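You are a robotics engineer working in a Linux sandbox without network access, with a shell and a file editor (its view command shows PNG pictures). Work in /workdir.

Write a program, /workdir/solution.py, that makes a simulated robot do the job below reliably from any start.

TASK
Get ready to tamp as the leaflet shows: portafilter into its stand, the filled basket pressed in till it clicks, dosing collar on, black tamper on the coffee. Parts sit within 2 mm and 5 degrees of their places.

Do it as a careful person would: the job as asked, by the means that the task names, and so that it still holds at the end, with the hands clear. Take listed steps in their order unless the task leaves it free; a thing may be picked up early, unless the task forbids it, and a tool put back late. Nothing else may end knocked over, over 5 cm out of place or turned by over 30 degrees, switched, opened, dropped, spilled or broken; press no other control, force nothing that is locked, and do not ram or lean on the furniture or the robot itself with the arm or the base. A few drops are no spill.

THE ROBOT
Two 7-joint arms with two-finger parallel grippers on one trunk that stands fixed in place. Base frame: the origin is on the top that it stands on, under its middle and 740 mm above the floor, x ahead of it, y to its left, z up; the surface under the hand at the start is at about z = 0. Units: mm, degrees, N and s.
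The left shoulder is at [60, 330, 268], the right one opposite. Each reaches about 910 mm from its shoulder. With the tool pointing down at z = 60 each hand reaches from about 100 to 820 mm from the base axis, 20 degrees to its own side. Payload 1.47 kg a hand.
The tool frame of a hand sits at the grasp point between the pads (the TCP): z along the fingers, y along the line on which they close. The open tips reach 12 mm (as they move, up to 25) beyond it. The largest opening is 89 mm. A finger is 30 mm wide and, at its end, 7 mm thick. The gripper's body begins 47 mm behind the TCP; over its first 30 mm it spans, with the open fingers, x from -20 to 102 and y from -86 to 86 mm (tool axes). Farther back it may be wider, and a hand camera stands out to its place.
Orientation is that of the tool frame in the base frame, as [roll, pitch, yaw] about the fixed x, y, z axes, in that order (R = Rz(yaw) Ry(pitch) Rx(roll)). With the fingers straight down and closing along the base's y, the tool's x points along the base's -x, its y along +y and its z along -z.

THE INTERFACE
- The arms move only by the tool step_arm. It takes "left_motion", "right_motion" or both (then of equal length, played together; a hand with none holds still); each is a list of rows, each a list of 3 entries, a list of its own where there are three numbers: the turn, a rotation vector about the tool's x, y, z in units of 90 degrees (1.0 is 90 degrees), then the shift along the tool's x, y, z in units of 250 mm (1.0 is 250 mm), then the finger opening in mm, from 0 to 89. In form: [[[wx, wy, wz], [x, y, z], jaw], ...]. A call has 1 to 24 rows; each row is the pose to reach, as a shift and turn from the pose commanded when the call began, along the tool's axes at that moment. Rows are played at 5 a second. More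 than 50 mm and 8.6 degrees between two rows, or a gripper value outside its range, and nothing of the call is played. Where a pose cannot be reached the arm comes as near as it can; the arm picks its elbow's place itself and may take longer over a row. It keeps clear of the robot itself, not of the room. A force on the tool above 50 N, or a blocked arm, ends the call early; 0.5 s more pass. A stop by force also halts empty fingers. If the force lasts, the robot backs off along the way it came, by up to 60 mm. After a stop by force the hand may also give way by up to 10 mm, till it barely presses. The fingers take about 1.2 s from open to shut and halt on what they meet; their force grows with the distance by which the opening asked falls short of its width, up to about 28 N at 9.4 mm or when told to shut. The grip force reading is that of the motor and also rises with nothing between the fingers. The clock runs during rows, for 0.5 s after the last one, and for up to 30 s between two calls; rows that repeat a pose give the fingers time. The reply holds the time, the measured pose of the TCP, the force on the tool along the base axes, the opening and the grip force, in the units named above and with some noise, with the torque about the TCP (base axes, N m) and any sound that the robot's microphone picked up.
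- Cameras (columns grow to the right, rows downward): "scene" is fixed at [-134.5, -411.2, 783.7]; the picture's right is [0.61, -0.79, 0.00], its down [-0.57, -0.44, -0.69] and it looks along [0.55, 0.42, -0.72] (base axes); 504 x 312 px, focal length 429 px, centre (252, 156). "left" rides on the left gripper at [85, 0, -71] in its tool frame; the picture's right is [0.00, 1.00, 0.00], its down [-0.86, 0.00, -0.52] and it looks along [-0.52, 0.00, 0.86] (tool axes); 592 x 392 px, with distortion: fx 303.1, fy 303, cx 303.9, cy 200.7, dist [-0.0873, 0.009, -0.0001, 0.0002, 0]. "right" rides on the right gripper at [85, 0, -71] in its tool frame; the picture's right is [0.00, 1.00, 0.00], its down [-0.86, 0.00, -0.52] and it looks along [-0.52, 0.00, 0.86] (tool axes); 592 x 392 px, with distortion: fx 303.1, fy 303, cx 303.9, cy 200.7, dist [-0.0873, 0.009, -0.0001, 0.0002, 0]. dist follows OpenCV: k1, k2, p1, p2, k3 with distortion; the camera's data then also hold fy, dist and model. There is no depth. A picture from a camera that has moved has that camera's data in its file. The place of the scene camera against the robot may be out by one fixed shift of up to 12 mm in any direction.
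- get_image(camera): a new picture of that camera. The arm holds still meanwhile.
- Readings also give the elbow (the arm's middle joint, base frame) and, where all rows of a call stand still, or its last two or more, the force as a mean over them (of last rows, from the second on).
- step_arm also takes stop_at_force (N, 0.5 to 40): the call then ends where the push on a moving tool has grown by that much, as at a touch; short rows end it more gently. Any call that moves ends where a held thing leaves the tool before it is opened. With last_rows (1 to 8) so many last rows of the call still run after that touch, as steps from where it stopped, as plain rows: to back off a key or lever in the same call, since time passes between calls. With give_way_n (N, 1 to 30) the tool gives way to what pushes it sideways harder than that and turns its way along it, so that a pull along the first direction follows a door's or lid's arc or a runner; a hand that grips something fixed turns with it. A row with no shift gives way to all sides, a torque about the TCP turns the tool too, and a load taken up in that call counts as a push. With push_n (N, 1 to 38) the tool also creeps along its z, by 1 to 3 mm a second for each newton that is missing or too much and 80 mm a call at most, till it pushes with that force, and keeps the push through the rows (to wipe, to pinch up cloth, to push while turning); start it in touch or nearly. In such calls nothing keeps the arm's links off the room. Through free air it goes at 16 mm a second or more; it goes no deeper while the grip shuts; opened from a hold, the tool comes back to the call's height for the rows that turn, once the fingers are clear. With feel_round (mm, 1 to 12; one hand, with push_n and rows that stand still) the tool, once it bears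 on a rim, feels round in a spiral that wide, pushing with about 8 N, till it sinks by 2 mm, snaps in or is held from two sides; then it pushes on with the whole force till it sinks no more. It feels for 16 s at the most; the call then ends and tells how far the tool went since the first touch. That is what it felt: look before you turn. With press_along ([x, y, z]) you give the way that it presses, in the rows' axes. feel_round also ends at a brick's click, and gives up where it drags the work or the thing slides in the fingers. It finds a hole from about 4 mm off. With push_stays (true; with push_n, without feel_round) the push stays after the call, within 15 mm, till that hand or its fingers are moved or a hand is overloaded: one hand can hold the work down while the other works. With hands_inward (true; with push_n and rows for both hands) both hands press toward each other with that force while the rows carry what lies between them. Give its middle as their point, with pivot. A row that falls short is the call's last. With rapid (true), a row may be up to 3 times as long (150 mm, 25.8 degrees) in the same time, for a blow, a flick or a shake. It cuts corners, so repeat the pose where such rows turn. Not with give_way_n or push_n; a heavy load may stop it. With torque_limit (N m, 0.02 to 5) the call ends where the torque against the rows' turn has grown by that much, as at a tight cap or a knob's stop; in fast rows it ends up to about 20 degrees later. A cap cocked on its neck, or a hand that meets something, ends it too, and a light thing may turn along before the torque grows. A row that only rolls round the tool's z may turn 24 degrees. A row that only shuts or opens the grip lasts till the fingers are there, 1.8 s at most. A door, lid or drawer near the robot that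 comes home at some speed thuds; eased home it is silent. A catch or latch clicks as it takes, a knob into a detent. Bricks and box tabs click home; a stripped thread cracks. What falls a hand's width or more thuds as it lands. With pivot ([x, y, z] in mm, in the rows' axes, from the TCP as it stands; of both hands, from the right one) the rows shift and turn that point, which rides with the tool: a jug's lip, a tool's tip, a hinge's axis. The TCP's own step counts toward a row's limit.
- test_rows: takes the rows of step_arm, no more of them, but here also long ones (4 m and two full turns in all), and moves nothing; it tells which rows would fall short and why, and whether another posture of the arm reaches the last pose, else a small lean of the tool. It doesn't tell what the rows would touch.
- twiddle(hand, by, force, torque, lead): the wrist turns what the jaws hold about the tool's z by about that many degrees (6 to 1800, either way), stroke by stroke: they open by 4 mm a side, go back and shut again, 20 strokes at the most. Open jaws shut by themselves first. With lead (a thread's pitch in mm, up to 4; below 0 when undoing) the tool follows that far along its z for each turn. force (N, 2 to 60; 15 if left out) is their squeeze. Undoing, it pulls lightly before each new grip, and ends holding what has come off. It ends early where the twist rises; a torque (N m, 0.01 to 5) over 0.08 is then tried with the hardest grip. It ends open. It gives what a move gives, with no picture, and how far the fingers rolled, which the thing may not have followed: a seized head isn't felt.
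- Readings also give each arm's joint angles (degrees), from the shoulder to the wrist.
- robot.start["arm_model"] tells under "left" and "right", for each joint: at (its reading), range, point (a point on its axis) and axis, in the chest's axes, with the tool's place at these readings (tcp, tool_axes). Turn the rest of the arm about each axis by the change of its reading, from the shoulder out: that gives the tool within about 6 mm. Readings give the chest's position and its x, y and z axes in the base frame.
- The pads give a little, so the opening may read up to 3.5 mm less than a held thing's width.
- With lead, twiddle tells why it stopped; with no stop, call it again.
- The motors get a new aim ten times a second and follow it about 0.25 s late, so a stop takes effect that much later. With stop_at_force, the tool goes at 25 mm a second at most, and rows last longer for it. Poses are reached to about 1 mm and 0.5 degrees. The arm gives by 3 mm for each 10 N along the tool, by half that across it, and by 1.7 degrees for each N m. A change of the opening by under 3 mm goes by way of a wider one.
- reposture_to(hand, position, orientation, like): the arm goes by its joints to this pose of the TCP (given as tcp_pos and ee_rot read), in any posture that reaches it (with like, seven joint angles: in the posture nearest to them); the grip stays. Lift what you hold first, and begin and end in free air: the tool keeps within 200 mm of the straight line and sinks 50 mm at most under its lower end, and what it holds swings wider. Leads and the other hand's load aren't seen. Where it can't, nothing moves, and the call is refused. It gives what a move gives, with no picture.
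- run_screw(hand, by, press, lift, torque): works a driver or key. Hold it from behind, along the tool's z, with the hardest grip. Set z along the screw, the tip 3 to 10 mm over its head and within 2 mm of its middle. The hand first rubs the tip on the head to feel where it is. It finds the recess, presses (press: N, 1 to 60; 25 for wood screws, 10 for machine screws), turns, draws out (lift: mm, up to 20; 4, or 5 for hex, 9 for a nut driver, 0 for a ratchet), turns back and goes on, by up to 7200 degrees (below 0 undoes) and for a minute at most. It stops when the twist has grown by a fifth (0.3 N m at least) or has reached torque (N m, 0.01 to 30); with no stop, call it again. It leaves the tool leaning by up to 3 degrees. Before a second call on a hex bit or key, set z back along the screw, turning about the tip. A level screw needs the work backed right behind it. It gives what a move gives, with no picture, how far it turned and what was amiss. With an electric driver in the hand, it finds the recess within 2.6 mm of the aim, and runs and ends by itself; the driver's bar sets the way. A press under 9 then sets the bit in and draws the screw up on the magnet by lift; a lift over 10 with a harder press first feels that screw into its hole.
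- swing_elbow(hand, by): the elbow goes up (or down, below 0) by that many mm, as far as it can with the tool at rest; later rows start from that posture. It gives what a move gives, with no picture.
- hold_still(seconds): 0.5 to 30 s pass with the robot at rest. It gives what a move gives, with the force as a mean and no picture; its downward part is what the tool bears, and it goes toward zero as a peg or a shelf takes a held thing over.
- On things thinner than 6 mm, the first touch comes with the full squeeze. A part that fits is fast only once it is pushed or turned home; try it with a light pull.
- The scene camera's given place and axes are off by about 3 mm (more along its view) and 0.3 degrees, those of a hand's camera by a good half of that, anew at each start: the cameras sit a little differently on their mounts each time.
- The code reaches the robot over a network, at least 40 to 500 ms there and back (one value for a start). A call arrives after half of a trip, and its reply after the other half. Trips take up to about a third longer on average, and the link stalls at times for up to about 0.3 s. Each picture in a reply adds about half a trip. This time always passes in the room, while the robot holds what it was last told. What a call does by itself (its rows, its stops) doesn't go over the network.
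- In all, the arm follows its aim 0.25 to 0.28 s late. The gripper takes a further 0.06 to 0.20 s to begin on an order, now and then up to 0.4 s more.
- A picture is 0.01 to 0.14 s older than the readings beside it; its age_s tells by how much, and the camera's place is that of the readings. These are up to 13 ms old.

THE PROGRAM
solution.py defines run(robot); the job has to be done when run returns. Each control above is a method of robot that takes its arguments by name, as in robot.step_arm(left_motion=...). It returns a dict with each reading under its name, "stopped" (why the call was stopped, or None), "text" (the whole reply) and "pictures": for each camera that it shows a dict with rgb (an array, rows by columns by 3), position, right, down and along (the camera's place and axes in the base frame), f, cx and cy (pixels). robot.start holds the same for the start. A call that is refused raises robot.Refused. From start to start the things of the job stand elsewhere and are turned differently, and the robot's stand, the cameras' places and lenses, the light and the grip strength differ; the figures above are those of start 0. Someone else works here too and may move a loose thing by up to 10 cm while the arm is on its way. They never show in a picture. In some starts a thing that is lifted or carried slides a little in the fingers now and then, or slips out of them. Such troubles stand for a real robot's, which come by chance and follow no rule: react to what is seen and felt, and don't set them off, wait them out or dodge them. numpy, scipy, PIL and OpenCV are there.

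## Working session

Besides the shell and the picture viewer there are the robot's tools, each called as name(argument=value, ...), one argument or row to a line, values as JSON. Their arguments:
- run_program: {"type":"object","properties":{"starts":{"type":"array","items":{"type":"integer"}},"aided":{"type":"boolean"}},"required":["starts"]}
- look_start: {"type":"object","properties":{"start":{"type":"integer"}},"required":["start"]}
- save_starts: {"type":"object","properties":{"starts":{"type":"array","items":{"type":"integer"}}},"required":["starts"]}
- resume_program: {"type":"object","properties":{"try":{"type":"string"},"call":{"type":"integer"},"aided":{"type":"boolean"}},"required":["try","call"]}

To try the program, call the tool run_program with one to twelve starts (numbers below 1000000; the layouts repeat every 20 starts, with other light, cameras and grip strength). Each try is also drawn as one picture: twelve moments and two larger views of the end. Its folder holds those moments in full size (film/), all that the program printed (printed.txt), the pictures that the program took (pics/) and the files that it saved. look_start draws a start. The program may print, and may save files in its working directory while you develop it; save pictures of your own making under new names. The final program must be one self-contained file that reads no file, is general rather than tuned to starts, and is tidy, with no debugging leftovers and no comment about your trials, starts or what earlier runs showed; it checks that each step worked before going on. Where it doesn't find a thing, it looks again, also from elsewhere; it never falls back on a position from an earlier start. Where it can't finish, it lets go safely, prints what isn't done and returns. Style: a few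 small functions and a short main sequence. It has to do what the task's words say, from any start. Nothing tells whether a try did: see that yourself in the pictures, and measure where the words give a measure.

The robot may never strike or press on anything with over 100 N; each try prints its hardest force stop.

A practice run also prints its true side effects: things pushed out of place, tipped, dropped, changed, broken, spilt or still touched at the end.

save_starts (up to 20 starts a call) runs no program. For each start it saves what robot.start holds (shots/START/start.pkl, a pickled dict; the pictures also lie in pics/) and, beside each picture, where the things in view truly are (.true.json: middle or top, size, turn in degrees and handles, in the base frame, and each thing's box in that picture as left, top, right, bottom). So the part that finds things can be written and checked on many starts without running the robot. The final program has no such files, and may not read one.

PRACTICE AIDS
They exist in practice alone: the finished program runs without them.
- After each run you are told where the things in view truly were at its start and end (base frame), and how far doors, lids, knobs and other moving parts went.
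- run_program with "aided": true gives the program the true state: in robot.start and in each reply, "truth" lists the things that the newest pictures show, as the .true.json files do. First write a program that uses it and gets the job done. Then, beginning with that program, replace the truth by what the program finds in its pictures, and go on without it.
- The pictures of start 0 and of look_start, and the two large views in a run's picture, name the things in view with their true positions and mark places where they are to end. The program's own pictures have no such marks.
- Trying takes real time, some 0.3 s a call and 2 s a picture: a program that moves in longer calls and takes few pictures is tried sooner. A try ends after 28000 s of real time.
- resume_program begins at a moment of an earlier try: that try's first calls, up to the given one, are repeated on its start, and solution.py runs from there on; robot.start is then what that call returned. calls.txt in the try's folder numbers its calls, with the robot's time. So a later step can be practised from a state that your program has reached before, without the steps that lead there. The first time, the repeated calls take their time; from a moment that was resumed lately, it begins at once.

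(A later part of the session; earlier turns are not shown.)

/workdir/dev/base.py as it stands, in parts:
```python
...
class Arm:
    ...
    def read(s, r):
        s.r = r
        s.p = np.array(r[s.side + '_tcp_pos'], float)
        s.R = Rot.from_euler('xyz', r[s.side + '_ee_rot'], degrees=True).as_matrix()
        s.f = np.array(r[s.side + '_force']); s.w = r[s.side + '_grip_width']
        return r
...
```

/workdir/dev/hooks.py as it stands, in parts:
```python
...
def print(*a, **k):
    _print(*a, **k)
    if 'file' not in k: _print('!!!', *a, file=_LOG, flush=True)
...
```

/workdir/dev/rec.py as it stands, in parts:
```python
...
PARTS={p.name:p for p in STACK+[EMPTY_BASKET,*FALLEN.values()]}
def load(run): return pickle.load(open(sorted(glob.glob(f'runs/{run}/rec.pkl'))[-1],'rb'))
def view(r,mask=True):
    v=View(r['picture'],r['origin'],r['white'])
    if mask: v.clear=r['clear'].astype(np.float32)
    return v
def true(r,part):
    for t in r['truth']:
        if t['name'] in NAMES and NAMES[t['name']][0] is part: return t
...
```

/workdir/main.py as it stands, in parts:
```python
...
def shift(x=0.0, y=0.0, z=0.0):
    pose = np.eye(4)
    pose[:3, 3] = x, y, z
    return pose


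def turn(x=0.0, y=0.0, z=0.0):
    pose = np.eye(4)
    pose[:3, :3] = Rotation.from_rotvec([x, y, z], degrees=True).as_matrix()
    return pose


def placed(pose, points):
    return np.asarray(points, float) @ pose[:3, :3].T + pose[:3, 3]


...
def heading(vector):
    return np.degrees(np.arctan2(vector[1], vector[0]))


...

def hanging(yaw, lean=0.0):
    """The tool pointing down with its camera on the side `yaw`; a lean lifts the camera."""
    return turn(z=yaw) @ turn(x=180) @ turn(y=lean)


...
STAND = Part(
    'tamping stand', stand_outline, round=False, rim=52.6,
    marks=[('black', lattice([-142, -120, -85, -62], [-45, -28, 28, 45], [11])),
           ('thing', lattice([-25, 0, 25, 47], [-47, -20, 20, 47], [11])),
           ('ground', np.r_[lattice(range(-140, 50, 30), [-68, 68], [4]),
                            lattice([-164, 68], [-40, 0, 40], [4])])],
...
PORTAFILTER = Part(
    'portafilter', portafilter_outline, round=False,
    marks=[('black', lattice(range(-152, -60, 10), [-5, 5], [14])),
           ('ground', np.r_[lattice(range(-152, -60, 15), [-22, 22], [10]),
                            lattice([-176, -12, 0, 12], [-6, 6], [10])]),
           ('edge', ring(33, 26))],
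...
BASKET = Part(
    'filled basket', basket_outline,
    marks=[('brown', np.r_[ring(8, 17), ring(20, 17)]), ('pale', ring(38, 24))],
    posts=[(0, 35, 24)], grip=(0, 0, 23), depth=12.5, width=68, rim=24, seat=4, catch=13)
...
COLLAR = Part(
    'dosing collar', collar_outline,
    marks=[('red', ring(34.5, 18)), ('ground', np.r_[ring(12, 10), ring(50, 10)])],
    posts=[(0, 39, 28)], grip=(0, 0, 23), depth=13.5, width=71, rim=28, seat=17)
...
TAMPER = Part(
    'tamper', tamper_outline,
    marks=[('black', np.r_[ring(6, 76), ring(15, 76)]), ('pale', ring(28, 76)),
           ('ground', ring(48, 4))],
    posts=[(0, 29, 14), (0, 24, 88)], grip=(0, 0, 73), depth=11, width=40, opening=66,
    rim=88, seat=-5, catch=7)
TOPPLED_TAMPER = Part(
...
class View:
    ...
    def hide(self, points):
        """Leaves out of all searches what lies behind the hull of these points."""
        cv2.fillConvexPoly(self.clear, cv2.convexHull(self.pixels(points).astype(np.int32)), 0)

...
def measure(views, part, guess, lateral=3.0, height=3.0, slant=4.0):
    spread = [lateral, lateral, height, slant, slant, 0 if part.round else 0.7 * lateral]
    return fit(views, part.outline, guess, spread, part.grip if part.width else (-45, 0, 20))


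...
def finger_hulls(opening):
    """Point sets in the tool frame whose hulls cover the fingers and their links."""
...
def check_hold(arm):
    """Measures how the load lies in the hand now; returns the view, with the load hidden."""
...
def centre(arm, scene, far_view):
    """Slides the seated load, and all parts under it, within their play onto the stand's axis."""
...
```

```bash
cd /workdir && sed -n 330,660p main.py
```

```text
        if seen.mean() < 0.3:
            return guess, 0.0
        bell = -0.5 * (ACROSS[None, abs(ACROSS) <= 3 * blur] / blur) ** 2
        reward = np.exp(grey_dilation(np.log(strength + 1e-6), structure=bell))
        start, rows = step, np.arange(len(reward))
        for _ in range(3):
            steps = random.multivariate_normal(step, doubt, 1500)
            columns = np.rint(2 * ((steps - start) @ rates.T - ACROSS[0])).astype(int)
            support = reward[rows, np.clip(columns, 0, len(ACROSS) - 1)].mean(1)
            best = np.argsort(0.004 * ((steps / spread) ** 2).sum(1) - support)[:75]
            doubt = (steps[best] - step).T @ (steps[best] - step) / len(best) + 0.05 * doubt
            step = steps[best].mean(0)
    return pose_of(step), support[best].mean() * min(1.0, seen.mean() / 0.6)


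def measure(views, part, guess, lateral=3.0, height=3.0, slant=4.0):
    spread = [lateral, lateral, height, slant, slant, 0 if part.round else 0.7 * lateral]
    return fit(views, part.outline, guess, spread, part.grip if part.width else (-45, 0, 20))


def colour_shares(view, part, pose):
    """For each of the part's marks, the share of its points in view that have its colour."""
    shares = []
    for colour, points in part.marks:
        pixels = view.pixels(placed(pose, points))[None]
        clear = view.sample(view.clear, pixels)
        shares.append((clear * view.sample(view.colours[colour], pixels)).sum() / (clear.sum() + 0.1))
    return shares


def likely_poses(view, part):
    """The few places on the table whose colours match the part best, level and slanting."""
    yaws, grip = [0] if part.round else range(0, 360, 6), np.array(part.grip)
    scores, reach = np.zeros((len(yaws), *TABLE.shape[:2])), 46
    for colour, points in part.marks:
        pixels = view.pixels(TABLE + [0, 0, points[0, 2]])
        clear = view.sample(view.clear, pixels)
        plan = clear * view.sample(view.colours[colour], pixels) + 0.3 * (1 - clear)
        for score, yaw in zip(scores, yaws):
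            kernel = np.zeros((2 * reach + 1, 2 * reach + 1), np.float32)
            cells = np.rint(placed(turn(z=yaw), points)[:, :2] / CELL).astype(int) + reach
            np.add.at(kernel, tuple(cells.T), 1 / len(points) / len(part.marks))
            score += cv2.filter2D(plan, -1, kernel, borderType=cv2.BORDER_CONSTANT)
    for _ in range(4):
        k, i, j = np.unravel_index(scores.argmax(), scores.shape)
        if scores[k, i, j] < 0.6:
            return
        for slant in SLANTS if part.round else SLANTS[:1]:
            yield shift(*TABLE[i, j] + grip) @ slant @ shift(*-grip) @ turn(z=yaws[k])
        scores[:, norm(TABLE - TABLE[i, j], axis=2) < 40] = 0


def recognise(view, part, guess):
    """The part's pose near a rough guess, and a score: 0 if outline or colours are wrong."""
    if part is STAND:
        pose, support = measure([view], part, shift(z=-guess[2, 3]) @ guess, 4, 1, 0)
    else:
        pose, support = measure([view], part, guess, 3.5, 3, 5 if part.round else 3)
    shares = colour_shares(view, part, pose)
    if support < GOOD_FIT or shares[0] < 0.65:
        return pose, 0.0
    return pose, support + np.mean(shares) - 0.012 * tilt(pose)


def search(views, parts, guess=None):
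    """The poses of those parts that show; each place goes to the part that matches it best."""
    found = {}
    matches = [(part, *recognise(view, part, pose)) for view, part in product(views, parts)
               for pose in (likely_poses(view, part) if guess is None else [guess])]
    matches.sort(key=lambda match: 0.1 * (match[0] in FALLEN.values()) - match[2])
    for part, pose, score in matches:
        if score > 1.1 and all(norm((pose - other)[:2, 3]) > 52 for other in found.values()):
            found.setdefault(part, pose)
    return found


# ---------------------------------------------------------------- the arms

SHOULDER = np.array([60.0, 330.0])
OPEN = 89.0
REST = (330, 480, 340, 90, 15)


def tip_reach(opening):
    """How far the fingertips reach beyond the TCP."""
    return np.interp(opening, [0, 20, 35, 58, 68, 89], [24.4, 25.4, 24.7, 21.7, 19.4, 12.4])


def finger_hulls(opening):
    """Point sets in the tool frame whose hulls cover the fingers and their links."""
    inner, tip = opening / 2, tip_reach(opening)
    finger = np.r_[lattice([-16, 16], [inner - 1, inner + 9], [tip]),
                   lattice([-16, 18], [inner - 1, inner + 20], [tip - 36])]
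    links = np.r_[lattice([-18, 20], [inner - 1, inner + 30], [tip - 32]),
                  lattice([-20, 26], [inner - 1, 105], [-50])]
    return [hull * [1, sign, 1] for hull in (finger, links) for sign in (1, -1)]


def open_finger_outline(_eye):
    edges = [([15, 47.5, 10.6], [15, 51, 10.6]), ([11, 44.4, 10.6], [-11, 44.4, 10.6]),
             ([-14.2, 44.4, 8], [-14.2, 44.4, -18]), ([15, 52.1, 9], [15, 52.1, 0])]
    return [line(a, b, 1.0) * [1, sign, 1] for a, b in edges for sign in (1, -1)]


class Arm:
    """One arm with its hand and camera; `load` and `in_hand` tell what it holds, and how."""

    def __init__(self, robot, side):
        self.robot, self.side, self.sign = robot, side, 1 if side == 'left' else -1
        self.model = {k: np.array(v, float) for k, v in robot.start['arm_model'][side].items()}
        self.chest = shift(*robot.start['chest position'])
        self.mount, self.table_colour = np.array([85.0, 0.0, -71.0]), None
        self.jaw, self.clicked = OPEN, False
        self.load = self.in_hand = self.taken_from = None
        self.note(robot.start)
        self.told = self.pose

    def note(self, reply):
        self.pose = shift(*reply[f'{self.side}_tcp_pos'])
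        self.pose[:3, :3] = Rotation.from_euler(
            'xyz', reply[f'{self.side}_ee_rot'], degrees=True).as_matrix()
        self.width = reply[f'{self.side}_grip_width']
        self.force = np.array(reply[f'{self.side}_force'])
        self.joints = reply[f'{self.side}_joint angles']
        sound = reply.get('text', '').partition('heard:')[2].partition('\n')[0]
        self.clicked |= 'snap' in sound or 'click' in sound
        return reply

    def mind_load(self):
        if self.load and self.width < self.load.width - 12:
            part, self.load = self.load, None
            raise Lost(part, 'is not in the hand')

    def tool_at(self, joints):
        model, pose = self.model, self.chest
        turns = Rotation.from_rotvec(model['axis'] * (joints - model['at'])[:, None], True)
        for rotation, point in zip(turns.as_matrix(), model['point']):
            pose = pose @ np.r_[np.c_[rotation, point - rotation @ point], [[0, 0, 0, 1]]]
        return pose @ np.r_[np.c_[model['tool_axes'].T, model['tcp']], [[0, 0, 0, 1]]]

    def bearing(self, pose):
        """Direction and distance of the wrist from the shoulder, and the last joint's angle."""
        wrist = placed(pose, [0, 0, -258])[:2] - SHOULDER * [1, self.sign]
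        camera = pose[:2, 0] + pose[2, 0] * pose[:2, 2] / (1 - pose[2, 2])    # once levelled
        return heading(wrist), norm(wrist), self.sign * wrapped(heading(camera) - heading(wrist))

    def posture(self, pose, swivel):
        """Joint angles for a pose with the elbow swung by about `swivel`, or None."""
        def miss(joints):
            error = inv(pose) @ self.tool_at(joints)
            return np.r_[error[:3, 3], 5 * turn_of(error), 0.1 * (joints[2] - swivel)]

        direction, _, roll = self.bearing(pose)
        low, high = self.model['range'].T + [[8], [-8]]
        low[5] = -10    # the wrist stays unflipped
        guess = np.clip([-self.sign * direction, -10, swivel, 120, 0, 60, roll], low + 1, high - 1)
        best = least_squares(miss, guess, bounds=(low, high), max_nfev=40)
        return best.x.tolist() if norm(best.fun[:6]) < 2 else None

    def travel(self, pose):
        """Goes by the joints, through free air."""
        angles = Rotation.from_matrix(pose[:3, :3]).as_euler('xyz', degrees=True).tolist()
        for joints in filter(None, (self.posture(pose, by) for by in (0, -30, 30, -60, 60))):
            if self.load:
                self.carry(joints, pose[2, 3])
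            with suppress(self.robot.Refused):
                self.note(self.robot.reposture_to(hand=self.side, position=pose[:3, 3].tolist(),
                                                  orientation=angles, like=joints))
                self.told = pose if apart(self.pose, pose)[0] < 6 else self.pose
                self.mind_load()
                if self.told is pose and norm(self.force) < 12:
                    return
                break
        raise Setback(f'the {self.side} arm cannot get there')

    def carry(self, joints, height):
        """Takes the load along the joints' way at a gentle pace, without sagging."""
        heights = np.linspace(self.told[2, 3], height, 5)
        for between, z in zip(np.linspace(self.joints, joints, 5)[1:], heights[1:]):
            waypoint = self.tool_at(between)
            waypoint[2, 3] = z
            if self.glide(waypoint, pace=20):
                raise Setback(f'the {self.side} arm met something')

    def rows(self, pose, pace):
        """One call's rows toward a pose, `pace` mm apart, and the pose that they lead to."""
        change = inv(self.told) @ pose
        way, angle = change[:3, 3], turn_of(change)
        count = int(1 + max(norm(way) / pace, norm(angle) / 6))
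        shares = np.arange(1, min(count, 24) + 1) / count
        rows = [[(k * angle / 90).tolist(), (k * way / 250).tolist(), self.jaw] for k in shares]
        return ({f'{self.side}_motion': rows},
                self.told @ shift(*shares[-1] * way) @ turn(*shares[-1] * angle))

    def reaches(self, pose):
        return 'every row is in reach' in self.robot.test_rows(**self.rows(pose, 20)[0])['text']

    def glide(self, pose, touch=None, pace=15.0):
        """Goes in a straight line; returns whether a push (of `touch` N) stopped it."""
        guard = {'stop_at_force': touch} if touch else {}
        for _ in range(5):
            motion, end = self.rows(pose, pace)
            stopped = self.note(self.robot.step_arm(**motion, **guard))['stopped']
            if stopped or apart(self.pose, end)[0] > 6:
                way = end[:3, 3] - self.told[:3, 3]
                share = (self.pose - self.told)[:3, 3] @ way / (way @ way + 1e-9)
                end = shift(*self.told[:3, 3] + share * way - self.pose[:3, 3]) @ self.pose
                end = end if apart(self.pose, end)[0] < 2 else self.pose
            self.told = end
            self.mind_load()
            if stopped and 'force' in stopped:
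                return True
            if max(apart(end, pose)) < 0.2:
                break
        return False

    def creep(self, way):
        """Edges sideways by `way`; the joints move in small jerks, so it goes by the readings."""
        target = self.pose[:2, 3] + way
        for near_enough in np.linspace(0.25, 0.7, 10):
            error = target - self.pose[:2, 3]
            if norm(error) < near_enough or norm(self.force[:2]) > 8:
                return
            self.glide(shift(*0.7 * error) @ self.told)

    def feel_in(self):
        """Feels round on the edge that the load stands on, till it sinks in."""
        down = (self.told[:3, :3].T @ [0, 0, -1]).tolist()
        still = {f'{self.side}_motion': [[[0, 0, 0], [0, 0, 0], self.jaw]] * 3}
        self.note(self.robot.step_arm(**still, push_n=4, feel_round=3, press_along=down))
        self.told = self.pose
        self.mind_load()

    def rise(self, height):
        self.glide(shift(z=height) @ self.told)

    def set_jaw(self, opening):
        self.jaw = float(opening)
        self.glide(self.told)

    def picture(self):
        self.note(self.robot.hold_still(seconds=0.5))
        self.mind_load()
        return self.robot.get_image(camera=self.side)['pictures'][self.side]

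    def look(self):
        view = View(self.picture(), placed(self.pose, self.mount), self.table_colour)
        for hull in finger_hulls(self.width):
            view.hide(placed(self.pose, hull))
        return view

    def calibrate(self):
        """Takes the table's colour, and the camera's place from where the open fingers show."""
        picture = self.picture()
        self.table_colour = np.median(picture['rgb'][:220, 100:500].reshape(-1, 3), axis=0)
        view = View(picture, placed(self.pose, self.mount), self.table_colour)
        fingers, support = fit([view], open_finger_outline, self.pose, [2, 2, 2, 0, 0, 0])
        if support > GOOD_FIT:
            self.mount = self.mount - (inv(self.pose) @ fingers)[:3, 3]

    def station(self, x, y, z, yaw, lean):
        """A pose that is given for the left arm and mirrored for the right one."""
        return shift(x, self.sign * y, z) @ hanging(self.sign * yaw, lean)

    def withdraw(self):
        """Rises clear of all things and goes to rest at its own side."""
        if self.told[2, 3] < 225:
            self.rise(230 - self.told[2, 3])
        if self.load is None and self.jaw < OPEN:
            self.set_jaw(OPEN)
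        if not np.allclose(self.told, self.station(*REST)):
            self.travel(self.station(*REST))


# ---------------------------------------------------------------- finding and choosing

LOOKOUTS = [(310, 255, 390, 90, 19), (300, 380, 380, 90, 28), (260, 130, 350, 60, 15),
            (390, 300, 350, 120, 15)]
FENCE = (440, 580)    # ahead of it the leaflet leans, to the sides there may be walls
FIXED_POSTS = [(60, 330, 50, 300), (60, -330, 50, 300), (60, 330, 66, 14), (60, -330, 66, 14),
               (0, 0, 55, 300), (0, 0, 5000, 8)]


def lying_as(part, scene):
    return next((form for form in forms(part) if form in scene), None)


def survey(arms, scene, part, first):
    """Looks over the table with both hands, from place after place, till all is found."""
    step = STACK.index(part)
    loose = [EMPTY_BASKET, *forms(part), *STACK[step + 1:]]
    for arm in arms:
        arm.withdraw()
    for lookout in LOOKOUTS[first:] + LOOKOUTS[:first]:
        views = []
        for arm in arms:
            arm.travel(arm.station(*lookout))
            views.append(arm.look())
            arm.withdraw()
        found = search(views, [STAND, *loose])
        scene.update({each: found[each] for each in loose if each in found})
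        if STAND in found and STAND not in scene:
            scene[STAND] = found[STAND]
            for each in STACK[1:step]:
                scene[each] = seat_of(each, scene)
        if all(lying_as(each, scene) for each in STACK):
            return
    for each in (STAND, part):
        if not lying_as(each, scene):
            raise Lost(each, 'is nowhere to be seen')


def seat_of(part, scene):
    below = scene[STACK[STACK.index(part) - 1]]
    return shift(*below[:3, 3] + [0, 0, part.seat]) @ turn(z=heading(below[:, 0]))


def hand_points(opening):
    inner, tip = opening / 2, tip_reach(opening)
    finger = np.r_[lattice([-15, 0, 15], [inner + 7], [tip, tip - 18]),
                   lattice([-18, 18], [inner + 24], [tip - 36]),
                   lattice([-20, 20], [inner + 42], [-47])]
    camera = lattice([40, 70, 102], [-48, -24, 0, 24, 48], [-47, -77])
    return np.r_[finger, finger * [1, -1, 1], camera]


def awkwardness(arm, tool, part, scene):
    """The cost of a tool pose: nearness to things, a cramped arm and a lean all count."""
    posts = np.array(FIXED_POSTS + [
        (*placed(pose, [x, 0, top])[:2], radius, pose[2, 3] + top)
        for other, pose in scene.items() if other is not part for x, radius, top in other.posts])
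```

```bash
cd /workdir && sed -n 660,1000p main.py; cat dev/build.sh; cat dev/hooks.py
```

```text
        for other, pose in scene.items() if other is not part for x, radius, top in other.posts])
    points = placed(tool, hand_points(part.opening))
    gaps = np.maximum(norm(points[:, None, :2] - posts[:, :2], axis=2) - posts[:, 2],
                      points[:, None, 2] - posts[:, 3]).min(0)
    fence = np.maximum(FENCE, abs(tool[:2, 3]) + 25) + points[:, 2:] * [0.5, 0]
    gaps = np.append(gaps, (fence - abs(points[:, :2])).min(0))
    _, distance, roll = arm.bearing(tool)
    return ((np.maximum(14 - gaps, 0) ** 2).sum()
            + max(204 - distance, 0) ** 2 + max(225 - distance, 0) + 3 * max(abs(roll) - 130, 0)
            + 3 * tilt(tool @ turn(x=180)) + 0.1 * norm(turn_of(inv(arm.pose) @ tool)))


def choose_grasp(arm, part, scene, failed):
    """The handiest tool pose on the part, in the part's frame; unlike those that failed."""
    def cost(grasp):
        tool = scene[part] @ grasp
        alike = sum(max(0, 30 - norm(turn_of(inv(other) @ tool))) for other in failed)
        return awkwardness(arm, tool, part, scene) + 10 * alike

    return min((shift(*part.grip) @ hanging(yaw, lean) @ turn(x=roll) @ shift(z=-part.depth)
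                for yaw, lean, roll in product(*part.angles)), key=cost)


# ---------------------------------------------------------------- picking up

CARRY_HEIGHT = 115.0
MEETING_POINT = (380, 150, 200)


def hover_over(arm, part, scene, failed):
    """Brings the hand over the part, wherever it now is; returns the grasp and the view."""
    for _ in range(6):
        grasp = choose_grasp(arm, part, scene, failed)
        expected = scene[part]
        try:
            arm.travel(shift(z=125) @ expected @ grasp)
        except Setback:
            failed.append(expected @ grasp)
            continue
        view = arm.look()
        for form in forms(part):
            scene.pop(form, None)
        scene.update(search([view], forms(part), expected)
                     or search([view], [EMPTY_BASKET, *forms(part)]))
        if part not in scene:
            raise Lost(part)
        distance, angle = apart(expected, scene[part])
        if distance < 15 and angle < 6:
            if arm.reaches(scene[part] @ grasp):
                return grasp, view
            failed.append(scene[part] @ grasp)
    raise Setback(f'no way to get at the {part.name}')


def check_hold(arm):
    """Measures how the load lies in the hand now; returns the view, with the load hidden."""
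    part, view = arm.load, arm.look()
    pose, support = measure([view], part, arm.pose @ arm.in_hand, 2.5, 3, 4)
    if support < GOOD_FIT:
        raise Setback(f'cannot see how the {part.name} lies in the hand')
    arm.in_hand = inv(arm.pose) @ pose
    for x, radius, top in part.posts:
        view.hide(placed(pose @ shift(x), np.r_[ring(radius, 0), ring(radius, top)]))
    return view


def reach_round(arm, part, scene, failed):
    """Brings the open fingers down on both sides of the part."""
    def descend(tool):
        touched = arm.glide(tool, touch=4.5)
        if apart(arm.pose, tool)[0] > 6:
            failed.append(tool)
            raise Setback(f'the fingers do not get round the {part.name}')
        if touched:
            arm.rise(3)

    grasp, far_view = hover_over(arm, part, scene, failed)
    arm.jaw = part.opening
    descend(scene[part] @ grasp @ shift(z=-38))
    near_view = arm.look()
    if measure([near_view], part, scene[part], 2, 2, 2)[1] < GOOD_FIT:
        raise Lost(part)
    scene[part], _ = measure([far_view, near_view], part, scene[part], 2, 2, 3)
    descend(scene[part] @ grasp)


def grip(arm, part, pose):
    arm.set_jaw(0)
    arm.load, arm.in_hand, arm.clicked = part, inv(arm.pose) @ pose, False
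    arm.mind_load()


def lift(arm):
    """Raises the load till it passes over all things on the table."""
    arm.rise(max(0.0, CARRY_HEIGHT - (arm.pose @ arm.in_hand)[2, 3]))


def let_go(arm):
    if arm.load:
        arm.load = None
        arm.set_jaw(min(OPEN, arm.width + 22))
    arm.glide(arm.told @ shift(z=-45))
    arm.set_jaw(OPEN)


def pick(arm, part, scene, failed):
    reach_round(arm, part, scene, failed)
    arm.taken_from = scene[part]
    grip(arm, part, scene[part])
    check_hold(arm)
    lift(arm)
    check_hold(arm)


def stand_up(arm, scene, failed):
    """Swings the toppled tamper up about the edge of its foot, the knob loose in the fingers."""
    reach_round(arm, TOPPLED_TAMPER, scene, failed)
    lying, start = scene.pop(TOPPLED_TAMPER), arm.told
    hinge, knob = lying @ shift(x=68), placed(lying, TOPPLED_TAMPER.grip)
    arm.set_jaw(TAMPER.width - 3)
    for angle in range(15, 91, 15):
        way = placed(hinge @ turn(y=angle) @ inv(hinge), knob) - knob
        if arm.glide(shift(*way) @ start, touch=10):
            break
    arm.set_jaw(OPEN)
    arm.rise(120)
    scene[TAMPER] = shift(*placed(hinge, [29, 0, 0]))


def turn_over(giver, taker, part, scene, failed):
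    """Passes an upturned part to the other hand, which thus gets it by its top."""
    pick(giver, FALLEN[part], scene, failed)
    for roll in (0, -90 * giver.sign):
        giver.travel(shift(*MEETING_POINT) @ hanging(0) @ turn(x=roll))
    check_hold(giver)
    pose = giver.pose @ giver.in_hand @ shift(z=part.rim) @ turn(x=180)
    tool = pose @ shift(*part.grip) @ hanging(heading(-pose[2])) @ shift(z=-part.depth)
    taker.travel(tool @ shift(z=-70))
    if taker.glide(tool, touch=5):
        raise Setback('the hands do not meet right')
    taker.taken_from = scene[part] = scene.pop(FALLEN[part])
    grip(taker, part, pose)
    let_go(giver)
    giver.withdraw()
    check_hold(taker)


def fetch(arms, part, scene, failed):
    """Gets the part into a hand, the right way up; returns that arm."""
    for arm in arms:
        arm.withdraw()
    form = lying_as(part, scene)
    arm, other = arms if scene[form][1, 3] > 0 else arms[::-1]
    if form is TOPPLED_TAMPER:
        stand_up(arm, scene, failed)
    elif form is not part:
        turn_over(arm, other, part, scene, failed)
        return other
    pick(arm, part, scene, failed)
    return arm


# ---------------------------------------------------------------- setting down

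NUDGES = [(0, 0), *(placed(turn(z=angle), [radius, 0, 0])[:2] for radius in (1.1, 2.1)
                    for angle in (0, 120, 240, 60, 180, 300))]


def aim(arm, part, scene):
    """Looks at the seat past the held part; returns the pose it is to get, and the view."""
    below, seat = STACK[STACK.index(part) - 1], seat_of(part, scene)
    spin = min((turn(z=yaw) for yaw in (range(0, 360, 15) if part.round else [0])),
               key=lambda spin: awkwardness(arm, seat @ spin @ inv(arm.in_hand), part,
                                            {k: v for k, v in scene.items() if k not in STACK}))
    tool = seat @ spin @ inv(arm.in_hand)
    side = np.sign(tool[1, 1]) * -arm.sign
    sight = [55, 0, arm.in_hand[2, 3] + 68] if part.round else [20, 180 * side, 165]
    arm.travel(shift(*placed(scene[below], [0, 0, below.rim]) - placed(tool, sight)) @ tool)
    view = check_hold(arm)
    guide = STAND if below is PORTAFILTER else below    # steel shows poorly in the steel cup
    scene[guide], support = measure([view], guide, scene[guide], 4, 1, 0)
    if support < GOOD_FIT:
        raise Lost(STAND)
    if guide is not below:
        scene[below] = seat_of(below, scene)
    return seat_of(part, scene) @ spin, view


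def lower(arm, part, seat):
    """Lowers the held part into its seat; where it catches on an edge, tries beside it."""
    def tool_for(pose, height):
        return shift(z=height) @ pose @ inv(arm.in_hand)

    def height():
        return (arm.pose @ arm.in_hand)[2, 3] - seat[2, 3]

    entry = STACK[STACK.index(part) - 1].rim - part.seat + 7
    arm.glide(tool_for(seat, entry + 25), touch=6)
    arm.glide(tool_for(seat, entry), touch=6)
    for nudge in NUDGES:
        check_hold(arm)
        arm.glide(tool_for(shift(*nudge) @ seat, entry), touch=6)
        if not arm.glide(tool_for(shift(*nudge) @ seat, -5), touch=2.5, pace=1.2):
            raise Lost(STAND)
        if part is TAMPER and part.catch < height() < 22:
            arm.feel_in()
        if height() < part.catch:
            arm.glide(shift(z=-5 - height()) @ arm.told, touch=4, pace=1.2)
            check_hold(arm)
            if height() < part.catch and tilt(arm.pose @ arm.in_hand) < 9:
                return
        arm.rise(entry - min(0.0, height()) - (arm.told @ arm.in_hand)[2, 3] + seat[2, 3])
    raise Setback(f'the {part.name} does not go home')


def centre(arm, scene, far_view):
    """Slides the seated load, and all parts under it, within their play onto the stand's axis."""
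    for _ in range(3):
        stand, support = measure([far_view, check_hold(arm)], STAND, scene[STAND], 1.5, 1, 0)
        error = (stand - arm.pose @ arm.in_hand)[:2, 3]
        if support < GOOD_FIT or not 0.55 < norm(error) < 3.5:
            return
        arm.creep(error)


def inspect(arm, part, scene, seat):
    """Checks that the part, let go, sits in its seat."""
    view = arm.look()
    pose, support = measure([view], part, seat, 2.5, 3, 3)
    if support < GOOD_FIT or colour_shares(view, part, pose)[0] < 0.5:
        raise Lost(part, 'is not in its place')
    scene[part] = pose
    if apart(pose, seat)[0] > 4.5 or tilt(pose) > 6:
        raise Setback(f'the {part.name} does not sit right')
    scene[part] = shift(*pose[:2, 3], seat[2, 3]) @ turn(z=heading(pose[:, 0]))


def press_till_click(arm, scene):
    """Presses on the basket's rim with both fingertips."""
    opening = 57
    on_rim = (shift(*placed(scene[BASKET], [0, 0, BASKET.rim + tip_reach(opening)]))
              @ hanging(heading(arm.pose[:, 0])))
    arm.jaw = opening
    for force in (4, 8, 14):
        if arm.clicked:
            break
        arm.glide(shift(z=15) @ on_rim)
        arm.glide(shift(z=-6) @ on_rim, touch=force)
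    arm.glide(shift(z=30) @ on_rim)
    arm.set_jaw(OPEN)
    if not arm.clicked:
        raise Setback('the basket did not click')


def put(arm, part, scene):
    seat, view = aim(arm, part, scene)
    try:
        lower(arm, part, seat)
        centre(arm, scene, view)
    except Lost:
        if arm.load:    # else it has slipped, and may have dropped into its seat
            raise
    let_go(arm)
    if part is BASKET:
        inspect(arm, part, scene, seat)
        press_till_click(arm, scene)
    inspect(arm, part, scene, seat)


def put_back(arm):
    """Sets the load down where it was taken."""
    tool = arm.taken_from @ inv(arm.in_hand)
    if apart(arm.told, tool)[0] > 10:
        lift(arm)
        arm.travel(shift(z=CARRY_HEIGHT) @ tool)
        arm.glide(shift(z=-2) @ tool, touch=3)
    let_go(arm)


# ---------------------------------------------------------------- the job

def install(arms, part, scene):
    """Puts one part in its place, with fresh tries after a setback; returns whether it is there."""
    scene.pop(part, None)
    failed = []    # tool poses that did not lead to success
    for attempt in range(12):
        try:
            for arm in (arm for arm in arms if arm.load):
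                failed.append(arm.taken_from @ inv(arm.in_hand))
                put_back(arm)
            if STAND not in scene or not lying_as(part, scene):
                survey(arms, scene, part, attempt // 2 % len(LOOKOUTS))
            put(fetch(arms, part, scene, failed), part, scene)
            return True
        except Setback as setback:
            print(f'{part.name}: {setback}')
            if isinstance(setback, Lost):
                scene.pop(setback.part, None)
    return False


def run(robot):
    arms, scene, to_do = [Arm(robot, 'left'), Arm(robot, 'right')], {}, STACK[1:]
    with suppress(Setback, robot.Refused):
        for arm in arms:
            arm.withdraw()
            arm.calibrate()
        while to_do and install(arms, to_do[0], scene):
            to_do.pop(0)
    for arm in arms:
        with suppress(Setback, robot.Refused):
            if arm.load:
                put_back(arm)
        with suppress(Setback, robot.Refused):
            arm.withdraw()
    print('Not done: ' + ', '.join(part.name for part in to_do) if to_do else 'Ready to tamp.')
#!/bin/sh
cd /workdir; cat main.py dev/hooks.py > solution.py; python3 -c "import solution" && rm -f log.txt


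# ======== development harness ========
import pickle as _pk, time as _time, traceback as _tb, sys as _sys
_LOG = open('log.txt', 'w'); _REC = []; _ST = dict(truth=[], n=0, pics=0)
np.set_printoptions(precision=1, suppress=True, linewidth=200)
_NAMES = {'tamping stand': (STAND, 47.7, 28), 'bottomless portafilter': (PORTAFILTER, 65, 13), 'filled coffee basket': (BASKET, 0, 12), 'empty filter basket': (EMPTY_BASKET, 0, 12), 'dosing collar': (COLLAR, 0, 14), 'black tamper': (TAMPER, 0, 44)}
def _log(*a): print(*a, file=_LOG, flush=True)
def _err(part, pose, truth):
    for t in truth:
        if t['name'] in _NAMES and _NAMES[t['name']][0] is part:
            _, off, h = _NAMES[t['name']]
            return np.r_[placed(pose, [-off, 0, h]) - t['centre'], 0 if part.round else wrapped(heading(pose[:, 0]) - t['yaw'] - 90), tilt(pose) - t['tilt']]
class _Robot:
    def __init__(s, r):
        s._r, s._t = r, _time.time() + 1500; s.start, s.Refused = r.start, r.Refused
    def __getattr__(s, name):
        def call(**kw):
            _ST['n'] += 1
            if _ST['n'] > 900 or _time.time() > s._t: raise SystemExit('GUARD')
            who = [f.name for f in _tb.extract_stack()[:-1] if f.filename == __file__ and f.name not in ('run', '_run', 'install', '<module>')][-4:]
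            try: r = getattr(s._r, name)(**kw)
            except s.Refused as e:
                _log(_ST['n'], name, 'REFUSED', str(e)[:150], np.round(kw.get('position', 0)), np.round(kw.get('like', 0))); raise
            if 'truth' in r and name == 'get_image': _ST['truth'] = r['truth']
            side = kw.get('hand') or ('left' if 'left_motion' in kw else 'right' if 'right_motion' in kw else None)
            extra = [l[:160] for l in r['text'].split('\n') if not l.startswith(('stopped in', 'left_', 'right_', 'chest', 'clock', 'truth', 'left joints', 'right joints'))]
            if name == 'test_rows': _log(_ST['n'], 'test_rows', r['text'][:200])
            elif side: _log(_ST['n'], r['clock'], '.'.join(who), side[0], r[side + '_tcp_pos'], r[side + '_ee_rot'], 'F', r[side + '_force'], 'w', r[side + '_grip_width'], 'J', np.round(r[side + '_joint angles']).astype(int).tolist() if name == 'reposture_to' else '', (r['stopped'] or '')[:70], extra or '')
            elif name == 'hold_still' and extra: _log(_ST['n'], extra)
            return r
        return call
_look0, _measure0, _search0, _cal0 = Arm.look, measure, search, Arm.calibrate
def _look(self):
    v = _look0(self); v.id = len(_REC); v.truth = _ST['truth']
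    _REC.append(dict(picture=v.picture, origin=v.origin, white=self.table_colour, pose=self.pose, width=self.width, side=self.side, truth=v.truth, clear=v.clear.astype(np.uint8), who=_sys._getframe(1).f_code.co_name, fits=[], call=_ST['n']))
    return v
def _note_fit(views, part, guess, pose, sup, who):
    v = views[-1]; _REC[v.id]['clear'] = v.clear.astype(np.uint8)
    _REC[v.id]['fits'].append(dict(part=part.name, guess=guess, pose=pose, sup=sup, who=who, views=[x.id for x in views]))
    _log('   FIT', who, [x.id for x in views], part.name, f'{sup:.2f}', pose[:3, 3], f'tilt {tilt(pose):.1f}', 'moved', np.round(apart(pose, guess), 1), 'ERR', _err(part, pose, v.truth))
def _caller(): return [f.name for f in _tb.extract_stack()[:-2] if not f.name.startswith('<')][-1]
def measure(views, part, guess, *a, **k):
    pose, sup = _measure0(views, part, guess, *a, **k); who = _caller()
    if who not in ('search', 'recognise'): _note_fit(views, part, guess, pose, sup, who)
    return pose, sup
_recognise0 = recognise
def recognise(view, part, guess):
    pose, sup = _recognise0(view, part, guess); who = _caller()
    if 'hover_over' in [f.name for f in _tb.extract_stack()] and sup: who = 'hover_over'
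    if who != 'search': _note_fit([view], part, guess, pose, sup, who)
    return pose, sup
def search(views, parts, guess=None):
    found = _search0(views, parts, guess); truth = [t for v in views for t in v.truth]
    for part in parts if guess is None else []:
        pose = found.get(part)
        _log('   SEARCH', [x.id for x in views], part.name, *([None] if pose is None else (pose[:3, 3], 'ERR', _err(part, pose, truth))))
    return found
def _cal(self):
    _cal0(self); _log('   CAL', self.side, self.mount, self.table_colour)
Arm.look, Arm.calibrate = _look, _cal
_run, _print = run, print
def print(*a, **k):
    _print(*a, **k)
    if 'file' not in k: _print('!!!', *a, file=_LOG, flush=True)
def run(robot):
    try: _run(_Robot(robot))
    finally: _pk.dump(_REC, open('rec.pkl', 'wb'))
```

```bash
cd /workdir && ls; ls dev; cat dev/t_off.py; cat dev/t_cen.py; cat dev/sum.py; cat dev/acc.py; ls shots | head -30; cat shots/0/pics/*scene*.true.json | head -80
```

```text
dev
main.py
pics
runs
shots
solution.py
start0
acc.py
base.py
basket_views.pkl
build.sh
cam.py
col.py
collar_views.pkl
e1.py
e2.py
e3.py
e4.py
e5.py
e6.py
e7.py
exp_head.py
hooks.py
last.py
lg.sh
m2.py
main_v1.py
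main_v2.py
main_v3.py
meas.py
model.py
mont.py
pf_views.pkl
rec.py
short.sh
sum.py
t_cen.py
t_col.py
t_form.py
t_form2.py
t_form3.py
t_ho.py
t_insp.py
t_off.py
t_pf.py
t_pf2.py
t_rel.py
t_rim.py
t_rim2.py
t_rim3.py
t_s2.py
t_search.py
t_sight.py
t_tilt.py
t_top.py
t_up.py
t_up2.py
import sys; sys.path.insert(0,'dev')
from rec import *
from multiprocessing import Pool
def one(run):
    R=load(run); out={}; T={}
    for i,r in enumerate(R):
        for t in r['truth']: T[t['name']]=t
        for f in r['fits']:
            if f['who']=='inspect' and f['sup']>.34:
                s=T['tamping stand']; F=shift(*s['centre'][:2])@turn(z=s['yaw']+90)@shift(47.7); v=view(r)
                part=PARTS[f['part']]; t=true(r,part)
                if t is None: continue
                c=placed(shift(*t['centre'])@turn(z=t['yaw']+90),[65.3 if part is PORTAFILTER else 0,0,0])
                S,sup=measure([v],STAND,F,1.5,1,0)
                top=placed(f['pose'],[0,0,part.rim if part is not TAMPER else 44])
                out[part.name[:4]]=(*placed(inv(F),c)[:2],*placed(inv(S),top)[:2],*placed(inv(F),S[:3,3])[:2],sup)
    return out
runs=sorted(r[5:] for a in sys.argv[1:] for r in glob.glob('runs/'+a))
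with Pool() as P: O=P.map(one,runs)
for k in ('port','fill','dosi','tamp'):
    E=np.array([o[k] for o in O if k in o])
    print(k,len(E),'truth mean',E[:,:2].mean(0),'rms',np.sqrt((E[:,:2]**2).mean(0)).round(2).tolist(),'vision mean',E[:,2:4].mean(0),'rms',np.sqrt((E[:,2:4]**2).mean(0)).round(2).tolist(),'common',np.sqrt(abs((E[:,:2]*E[:,2:4]).mean(0))).round(2).tolist(),'diff sd',(E[:,:2]-E[:,2:4]).std(0).round(2).tolist(),f'stand sup {E[:,6].min():.2f}')
for run,o in list(zip(runs,O))[-12:]: print(run[-2:],' | '.join(f"{k} {v[0]:+.1f} {v[1]:+.1f} / {v[2]:+.1f} {v[3]:+.1f}" for k,v in o.items()))
import sys; sys.path.insert(0,'dev')
from rec import *
from multiprocessing import Pool
def one(run):
    R=load(run); out=[]; far=None
    for i,r in enumerate(R):
        if any(f['who']=='aim' for f in r['fits']): far=i
        if any(f['who']=='inspect' for f in r['fits']) and far is not None:
            n=R[i-1]; F=[f for f in n['fits'] if f['who']=='check_hold']
            if not F: continue
            part=PARTS[F[0]['part']]; t=true(n,part); s=true(n,STAND) or true(R[far],STAND)
            if t is None or s is None: continue
            T=shift(*s['centre'][:2])@turn(z=s['yaw']+90)@shift(47.7)
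            c=placed(shift(*t['centre'])@turn(z=t['yaw']+90),[65.3 if part is PORTAFILTER else 0,0,0])
            x=n['pose'][:3,0]*[1,1,0]; x/=norm(x); A=np.array([x,np.cross([0,0,1],x)])
            S=[measure(vs,STAND,T@shift(.7,.7),1.5,1,0) for vs in ([view(R[far]),view(n)],[view(R[far])],[view(n)])]
            row=[part.name,*A@(F[0]['pose'][:3,3]-c),*np.concatenate([A@(p-T)[:3,3] for p,_ in S]),S[0][1]]
            if part is TAMPER:
                tc=true(n,COLLAR); p,sup=measure([view(n)],COLLAR,shift(*tc['centre'])@shift(.7,.7,-14),1.5,1,0)
                out.append(['collar under tamper',*A@(p[:3,3]-tc['centre']),*row[3:-1],sup])
            out.append(row); far=None
    return out
with Pool() as P: O=sum(P.map(one,sorted(r[5:] for a in sys.argv[1:] for r in glob.glob('runs/'+a))),[])
for k in sorted({o[0] for o in O}):
    E=np.array([o[1:] for o in O if o[0]==k]); f=lambda X:f'{X[:,0].mean():+.2f}±{X[:,0].std():.2f} {X[:,1].mean():+.2f}±{X[:,1].std():.2f}'
    print(f'{k[:14]:14s}',len(E),'part',f(E[:,:2]),'| rel both',f(E[:,:2]-E[:,2:4]),'| far',f(E[:,:2]-E[:,4:6]),'| near',f(E[:,:2]-E[:,6:8]),f'sup min {E[:,8].min():.2f} mean {E[:,8].mean():.2f}')
import sys,glob,re
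for run in sorted(r for a in sys.argv[1:] for r in glob.glob('runs/'+a)):
    L=open(run+'/log.txt').read().split('\n')
    tries={}
    for l in L:
        m=re.match(r'   FIT check_hold \[\d+\] (.*?) 0',l)
        if m: tries[m[1][:4]]=tries.get(m[1][:4],0)+1
    touches=[l.split()[0]+':'+l.split()[2] for l in L if 'force on the tool' in l and not re.search('lower|press_till',l)]
    print(run[5:],'calls',[l.split()[:2] for l in L if re.match(r'\d+ \d',l)][-1],'holds',list(tries.values()),'feel',sum('feel_in' in l for l in L),'touch',touches,[l[4:] for l in L if l.startswith('!!!') and 'Ready' not in l], 'OK' if any('Ready' in l for l in L) else 'FAIL')
import sys; sys.path.insert(0,'dev')
from rec import *
for run in sorted(r[5:] for a in sys.argv[1:] for r in glob.glob('runs/'+a)):
    R=load(run); T={}
    for r in R:
        for t in r['truth']: T[t['name']]=t
    s=T['tamping stand']; F=shift(*s['centre'][:2])@turn(z=s['yaw']+90)@shift(47.7)
    p=T['bottomless portafilter']; P=shift(*p['centre'][:2])@turn(z=p['yaw']+90)
    out=f"{run[-7:]} pf mid {placed(inv(F),P[:3,3])[:2]+[65,0]} head {placed(inv(F),(P@shift(65))[:3,3])[:2]} yaw {wrapped(p['yaw']-s['yaw']):.0f} tilt {p['tilt']}"
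    for n in ('filled coffee basket','dosing collar','black tamper'):
        out+=f" | {placed(inv(F),T[n]['centre'])[:2]} z{T[n]['centre'][2]:.0f} t{T[n]['tilt']}"
    print(out)
0
1
10
11
12
13
14
15
16
17
18
19
2
3
4
5
6
7
8
9
{"time_s": 0.0, "things": [{"name": "tamping stand", "centre": [353.0, 9.0, 28.0], "size": [110.0, 205.0, 56.0], "yaw": -101.0, "tilt": 0, "foot_top_z": [0.0, 56.0], "box": [185, 148, 281, 223]}, {"name": "bottomless portafilter", "centre": [325.0, 278.0, 21.0], "size": [84.0, 199.0, 26.0], "yaw": -81.0, "tilt": 0, "foot_top_z": [8.0, 34.0], "box": [116, 111, 175, 167]}, {"name": "dosing collar", "centre": [426.0, -137.0, 22.0], "size": [76.0, 76.0, 28.0], "yaw": 150.0, "tilt": 0, "foot_top_z": [8.0, 36.0], "box": [287, 174, 321, 207]}, {"name": "black tamper", "centre": [385.0, -313.0, 49.0], "size": [57.0, 57.0, 88.0], "yaw": 158.0, "tilt": 13, "foot_top_z": [-2.0, 100.0], "box": [348, 218, 386, 258]}, {"name": "filled coffee basket", "centre": [260.0, -238.0, 20.0], "size": [68.0, 68.0, 24.0], "yaw": -66.0, "tilt": 0, "foot_top_z": [8.0, 32.0], "box": [285, 249, 321, 280]}, {"name": "tamping fittings board", "centre": [340.0, -190.0, 4.0], "size": [210.0, 250.0, 8.0], "yaw": -90.0, "tilt": 0, "foot_top_z": [0.0, 8.0], "box": [229, 174, 374, 287]}, {"name": "empty filter basket", "centre": [280.0, -138.0, 20.0], "size": [68.0, 68.0, 24.0], "yaw": -90.0, "tilt": 0, "foot_top_z": [8.0, 32.0], "box": [251, 218, 284, 249]}, {"name": "tamping leaflet", "centre": [598.0, 1.0, 133.0], "size": [420.0, 193.0, 265.0], "yaw": -92.0, "tilt": 0, "foot_top_z": [0.0, 265.0], "box": [212, 5, 383, 191]}, {"name": "tamping parts board", "centre": [340.0, 210.0, 4.0], "size": [210.0, 250.0, 8.0], "yaw": -90.0, "tilt": 0, "foot_top_z": [0.0, 8.0], "box": [103, 109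, 232, 203]}]}
```

```bash
cd /workdir && cat dev/rec.py | head -40; cat > dev/t_cen2.py <<'EOF'
import sys; sys.path.insert(0,'dev')
from rec import *
from multiprocessing import Pool
SEAT={PORTAFILTER:40,BASKET:44,COLLAR:61,TAMPER:56}
def one(run):
    R=load(run); out=[]; far=None
    for i,r in enumerate(R):
        if any(f['who']=='aim' for f in r['fits']): far=i
        if any(f['who']=='inspect' for f in r['fits']) and far is not None:
            n=R[i-1]; F=[f for f in n['fits'] if f['who']=='check_hold']
            if not F: continue
            part=PARTS[F[0]['part']]; t=true(n,part); s=true(n,STAND) or true(R[far],STAND)
            if t is None or s is None: continue
            T=shift(*s['centre'][:2])@turn(z=s['yaw']+90)@shift(47.7)
            c=placed(shift(*t['centre'])@turn(z=t['yaw']+90),[65.3 if part is PORTAFILTER else 0,0,0])
            x=n['pose'][:3,0]*[1,1,0]; x/=norm(x); A=np.array([x,np.cross([0,0,1],x)])
            S=[measure(vs,STAND,T@shift(.7,.7),1.5,1,0) for vs in ([view(R[far]),view(n)],[view(R[far])],[view(n)])]
            v=view(n); v.clear[:]=1
            for hull in finger_hulls(n['width']): v.hide(placed(n['pose'],hull))
            P=F[0]['pose']
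            G=shift(*P[:2,3],SEAT[part])@turn(z=heading(P[:,0]))
            for tag,(p,sup) in dict(free=(P,F[0]['sup']),fixed=measure([v],part,G,1.5,0,0),half=measure([v],part,G,1.5,.5,1)).items():
                top=placed(p,[0,0,{PORTAFILTER:13,BASKET:12,COLLAR:14,TAMPER:44}[part]])
                out.append([part.name[:5]+' '+tag,*A@(top-c),*np.concatenate([A@(p-T)[:3,3] for p,_ in S]),sup,p[2,3]-SEAT[part],c[2]-SEAT[part]])
            far=None
    return out
with Pool() as P: O=sum(P.map(one,sorted(r[5:] for a in sys.argv[1:] for r in glob.glob('runs/'+a))),[])
for k in sorted({o[0] for o in O}):
    E=np.array([o[1:] for o in O if o[0]==k]); f=lambda X:f'{X[:,0].mean():+.2f}±{X[:,0].std():.2f} {X[:,1].mean():+.2f}±{X[:,1].std():.2f}'
    print(f'{k[:14]:12s}',len(E),'part',f(E[:,:2]),'| rel both',f(E[:,:2]-E[:,2:4]),'| far',f(E[:,:2]-E[:,4:6]),'| near',f(E[:,:2]-E[:,6:8]),f'sup {E[:,8].min():.2f} {E[:,8].mean():.2f} z {E[:,9].mean():+.2f}±{E[:,9].std():.2f} true {E[:,10].mean():.1f}±{E[:,10].std():.1f}')
EOF
time python3 dev/t_cen2.py '029_*' '025_*'
```

```text
import sys,glob,pickle; sys.path.insert(0,'.'); sys.path.insert(0,'dev')
from main import *
from t_search import err,NAMES
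np.set_printoptions(precision=1,suppress=True,linewidth=170)
PARTS={p.name:p for p in STACK+[EMPTY_BASKET,*FALLEN.values()]}
def load(run): return pickle.load(open(sorted(glob.glob(f'runs/{run}/rec.pkl'))[-1],'rb'))
def view(r,mask=True):
    v=View(r['picture'],r['origin'],r['white'])
    if mask: v.clear=r['clear'].astype(np.float32)
    return v
def true(r,part):
    for t in r['truth']:
        if t['name'] in NAMES and NAMES[t['name']][0] is part: return t
def draw(r,fits=None,scale=1.0,label=''):
    v=view(r); im=(255*(r['picture']['rgb'][...,::-1]/255.)**.8).astype(np.uint8).copy()
    cs,_=cv2.findContours((v.clear<.5).astype(np.uint8),cv2.RETR_LIST,cv2.CHAIN_APPROX_SIMPLE); cv2.drawContours(im,cs,-1,(255,128,0),1)
    for f in (r['fits'] if fits is None else fits):
        for c in PARTS[f['part']].outline(placed(inv(f['pose']),v.origin)):
            c=c[np.isfinite(c).all(1)]
            for u in v.pixels(placed(f['pose'],c))[::2]: cv2.circle(im,tuple(np.round(u*16).astype(int)),12,(0,255,0),-1,cv2.LINE_AA,4)
        label+=f" {f['sup']:.2f}"
    im=cv2.resize(im,None,fx=scale,fy=scale,interpolation=cv2.INTER_AREA); cv2.putText(im,label,(5,18),0,.55,(0,255,255),2); return im
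def sheet(ims,cols,name='pics/a.png'):
    while len(ims)%cols: ims.append(ims[0]*0)
    cv2.imwrite(name,np.vstack([np.hstack(ims[i:i+cols]) for i in range(0,len(ims),cols)]))
if __name__=='__main__':   # rec.py cols scale run:ids ...
    ims=[]
    for a in sys.argv[3:]:
        run,ids=a.split(':'); R=load(run)
        ims+=[draw(R[int(i)],scale=float(sys.argv[2]),label=f'{run[-7:]}:{i}') for i in ids.split(',')]
    sheet(ims,int(sys.argv[1]))
dosin fixed  23 part +0.06±0.46 +0.03±0.34 | rel both +0.10±0.69 -0.10±0.49 | far +0.01±0.74 -0.17±0.54 | near +0.63±0.92 -0.13±0.56 sup 0.43 0.57 z -0.00±0.00 true 14.0±0.0
dosin free   23 part +0.34±0.66 +0.01±0.28 | rel both +0.38±0.89 -0.11±0.48 | far +0.29±0.90 -0.18±0.52 | near +0.91±1.00 -0.14±0.54 sup 0.54 0.63 z +0.26±0.45 true 14.0±0.0
dosin half   23 part +0.11±0.48 +0.03±0.32 | rel both +0.16±0.72 -0.10±0.47 | far +0.07±0.74 -0.17±0.50 | near +0.68±0.91 -0.13±0.53 sup 0.50 0.61 z +0.08±0.15 true 14.0±0.0
fille fixed  23 part -1.80±3.07 +0.02±0.74 | rel both -1.92±3.11 -0.25±0.95 | far -2.00±3.08 -0.27±0.83 | near -1.55±2.93 -0.15±0.88 sup 0.16 0.26 z +0.00±0.00 true 17.5±1.8
fille free   23 part +0.03±1.21 +0.02±0.30 | rel both -0.10±1.28 -0.24±0.56 | far -0.18±1.25 -0.26±0.54 | near +0.27±1.16 -0.14±0.55 sup 0.50 0.61 z +5.41±1.78 true 17.5±1.8
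fille half   23 part -2.17±2.97 +0.11±0.99 | rel both -2.30±3.11 -0.16±1.09 | far -2.38±3.06 -0.18±1.03 | near -1.93±3.01 -0.06±1.05 sup 0.21 0.41 z +1.16±0.90 true 17.5±1.8
porta fixed  24 part +0.04±0.91 +0.06±0.58 | rel both -0.25±0.97 -0.24±0.66 | far -0.17±0.94 -0.41±0.84 | near -0.66±0.91 -0.63±0.58 sup 0.37 0.46 z +0.00±0.00 true 13.0±0.2
porta free   24 part +0.32±0.56 +0.08±0.49 | rel both +0.03±0.65 -0.22±0.55 | far +0.11±0.67 -0.40±0.74 | near -0.38±0.56 -0.61±0.49 sup 0.44 0.55 z +0.82±0.69 true 13.0±0.2
porta half   24 part +0.24±0.45 +0.04±0.52 | rel both -0.05±0.57 -0.27±0.59 | far +0.03±0.56 -0.44±0.77 | near -0.47±0.45 -0.66±0.52 sup 0.42 0.53 z +0.62±0.72 true 13.0±0.2
tampe fixed  23 part -0.36±0.40 +0.14±0.34 | rel both -0.40±0.65 +0.05±0.52 | far -0.55±0.73 -0.15±0.62 | near +0.14±0.74 -0.12±0.57 sup 0.35 0.39 z -0.00±0.00 true 44.9±0.3
tampe free   23 part +0.08±0.64 +0.16±0.33 | rel both +0.04±0.76 +0.07±0.46 | far -0.11±0.79 -0.13±0.53 | near +0.58±0.72 -0.10±0.51 sup 0.37 0.45 z +0.98±0.66 true 44.9±0.3
tampe half   23 part -0.38±0.42 +0.21±0.31 | rel both -0.43±0.72 +0.13±0.46 | far -0.57±0.74 -0.08±0.54 | near +0.12±0.80 -0.05±0.51 sup 0.37 0.43 z +0.32±0.31 true 44.9±0.3
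real	0m52.987s
user	1m42.852s
sys	0m1.693s
```

```bash
cd /workdir && python3 - <<'EOF'
s=open('main.py').read()
def rep(a,b):
    global s
    assert s.count(a)==1,(a,s.count(a))
    s=s.replace(a,b)
rep('''def hanging(yaw, lean=0.0):''','''def levelled(pose, height):
    return shift(*pose[:2, 3], height) @ turn(z=heading(pose[:, 0]))


def hanging(yaw, lean=0.0):''')
rep('''    return shift(*below[:3, 3] + [0, 0, part.seat]) @ turn(z=heading(below[:, 0]))''','''    return levelled(below, below[2, 3] + part.seat)''')
rep('''    scene[part] = shift(*pose[:2, 3], seat[2, 3]) @ turn(z=heading(pose[:, 0]))''','''    scene[part] = levelled(pose, seat[2, 3])''')
rep('''def check_hold(arm):''','''def check_hold(arm, doubts=(2.5, 3, 4)):''')
rep('''arm.pose @ arm.in_hand, 2.5, 3, 4)''','''arm.pose @ arm.in_hand, *doubts)''')
rep('''def centre(arm, scene, far_view):
    """Slides the seated load, and all parts under it, within their play onto the stand's axis."""
    for _ in range(3):
        stand, support = measure([far_view, check_hold(arm)], STAND, scene[STAND], 1.5, 1, 0)
''','''def centre(arm, scene, seat, far_view):
    """Slides the seated load, and all parts under it, within their play onto the stand's axis."""
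    for _ in range(3):
        arm.in_hand = inv(arm.pose) @ levelled(arm.pose @ arm.in_hand, seat[2, 3])
        views = [far_view, check_hold(arm, doubts=(1.5, 0.5, 1))]
        stand, support = measure(views, STAND, scene[STAND], 1.5, 1, 0)
''')
rep('''        centre(arm, scene, view)
''','''        if part is not BASKET:    # it rests high till it is pressed
            centre(arm, scene, seat, view)
''')
rep("rim=88, seat=-5, catch=7)","rim=88, seat=-4, catch=6)")
open('main.py','w').write(s)
EOF
sh dev/build.sh; grep -n "check_hold" dev/hooks.py
```

```text
(no output)
```

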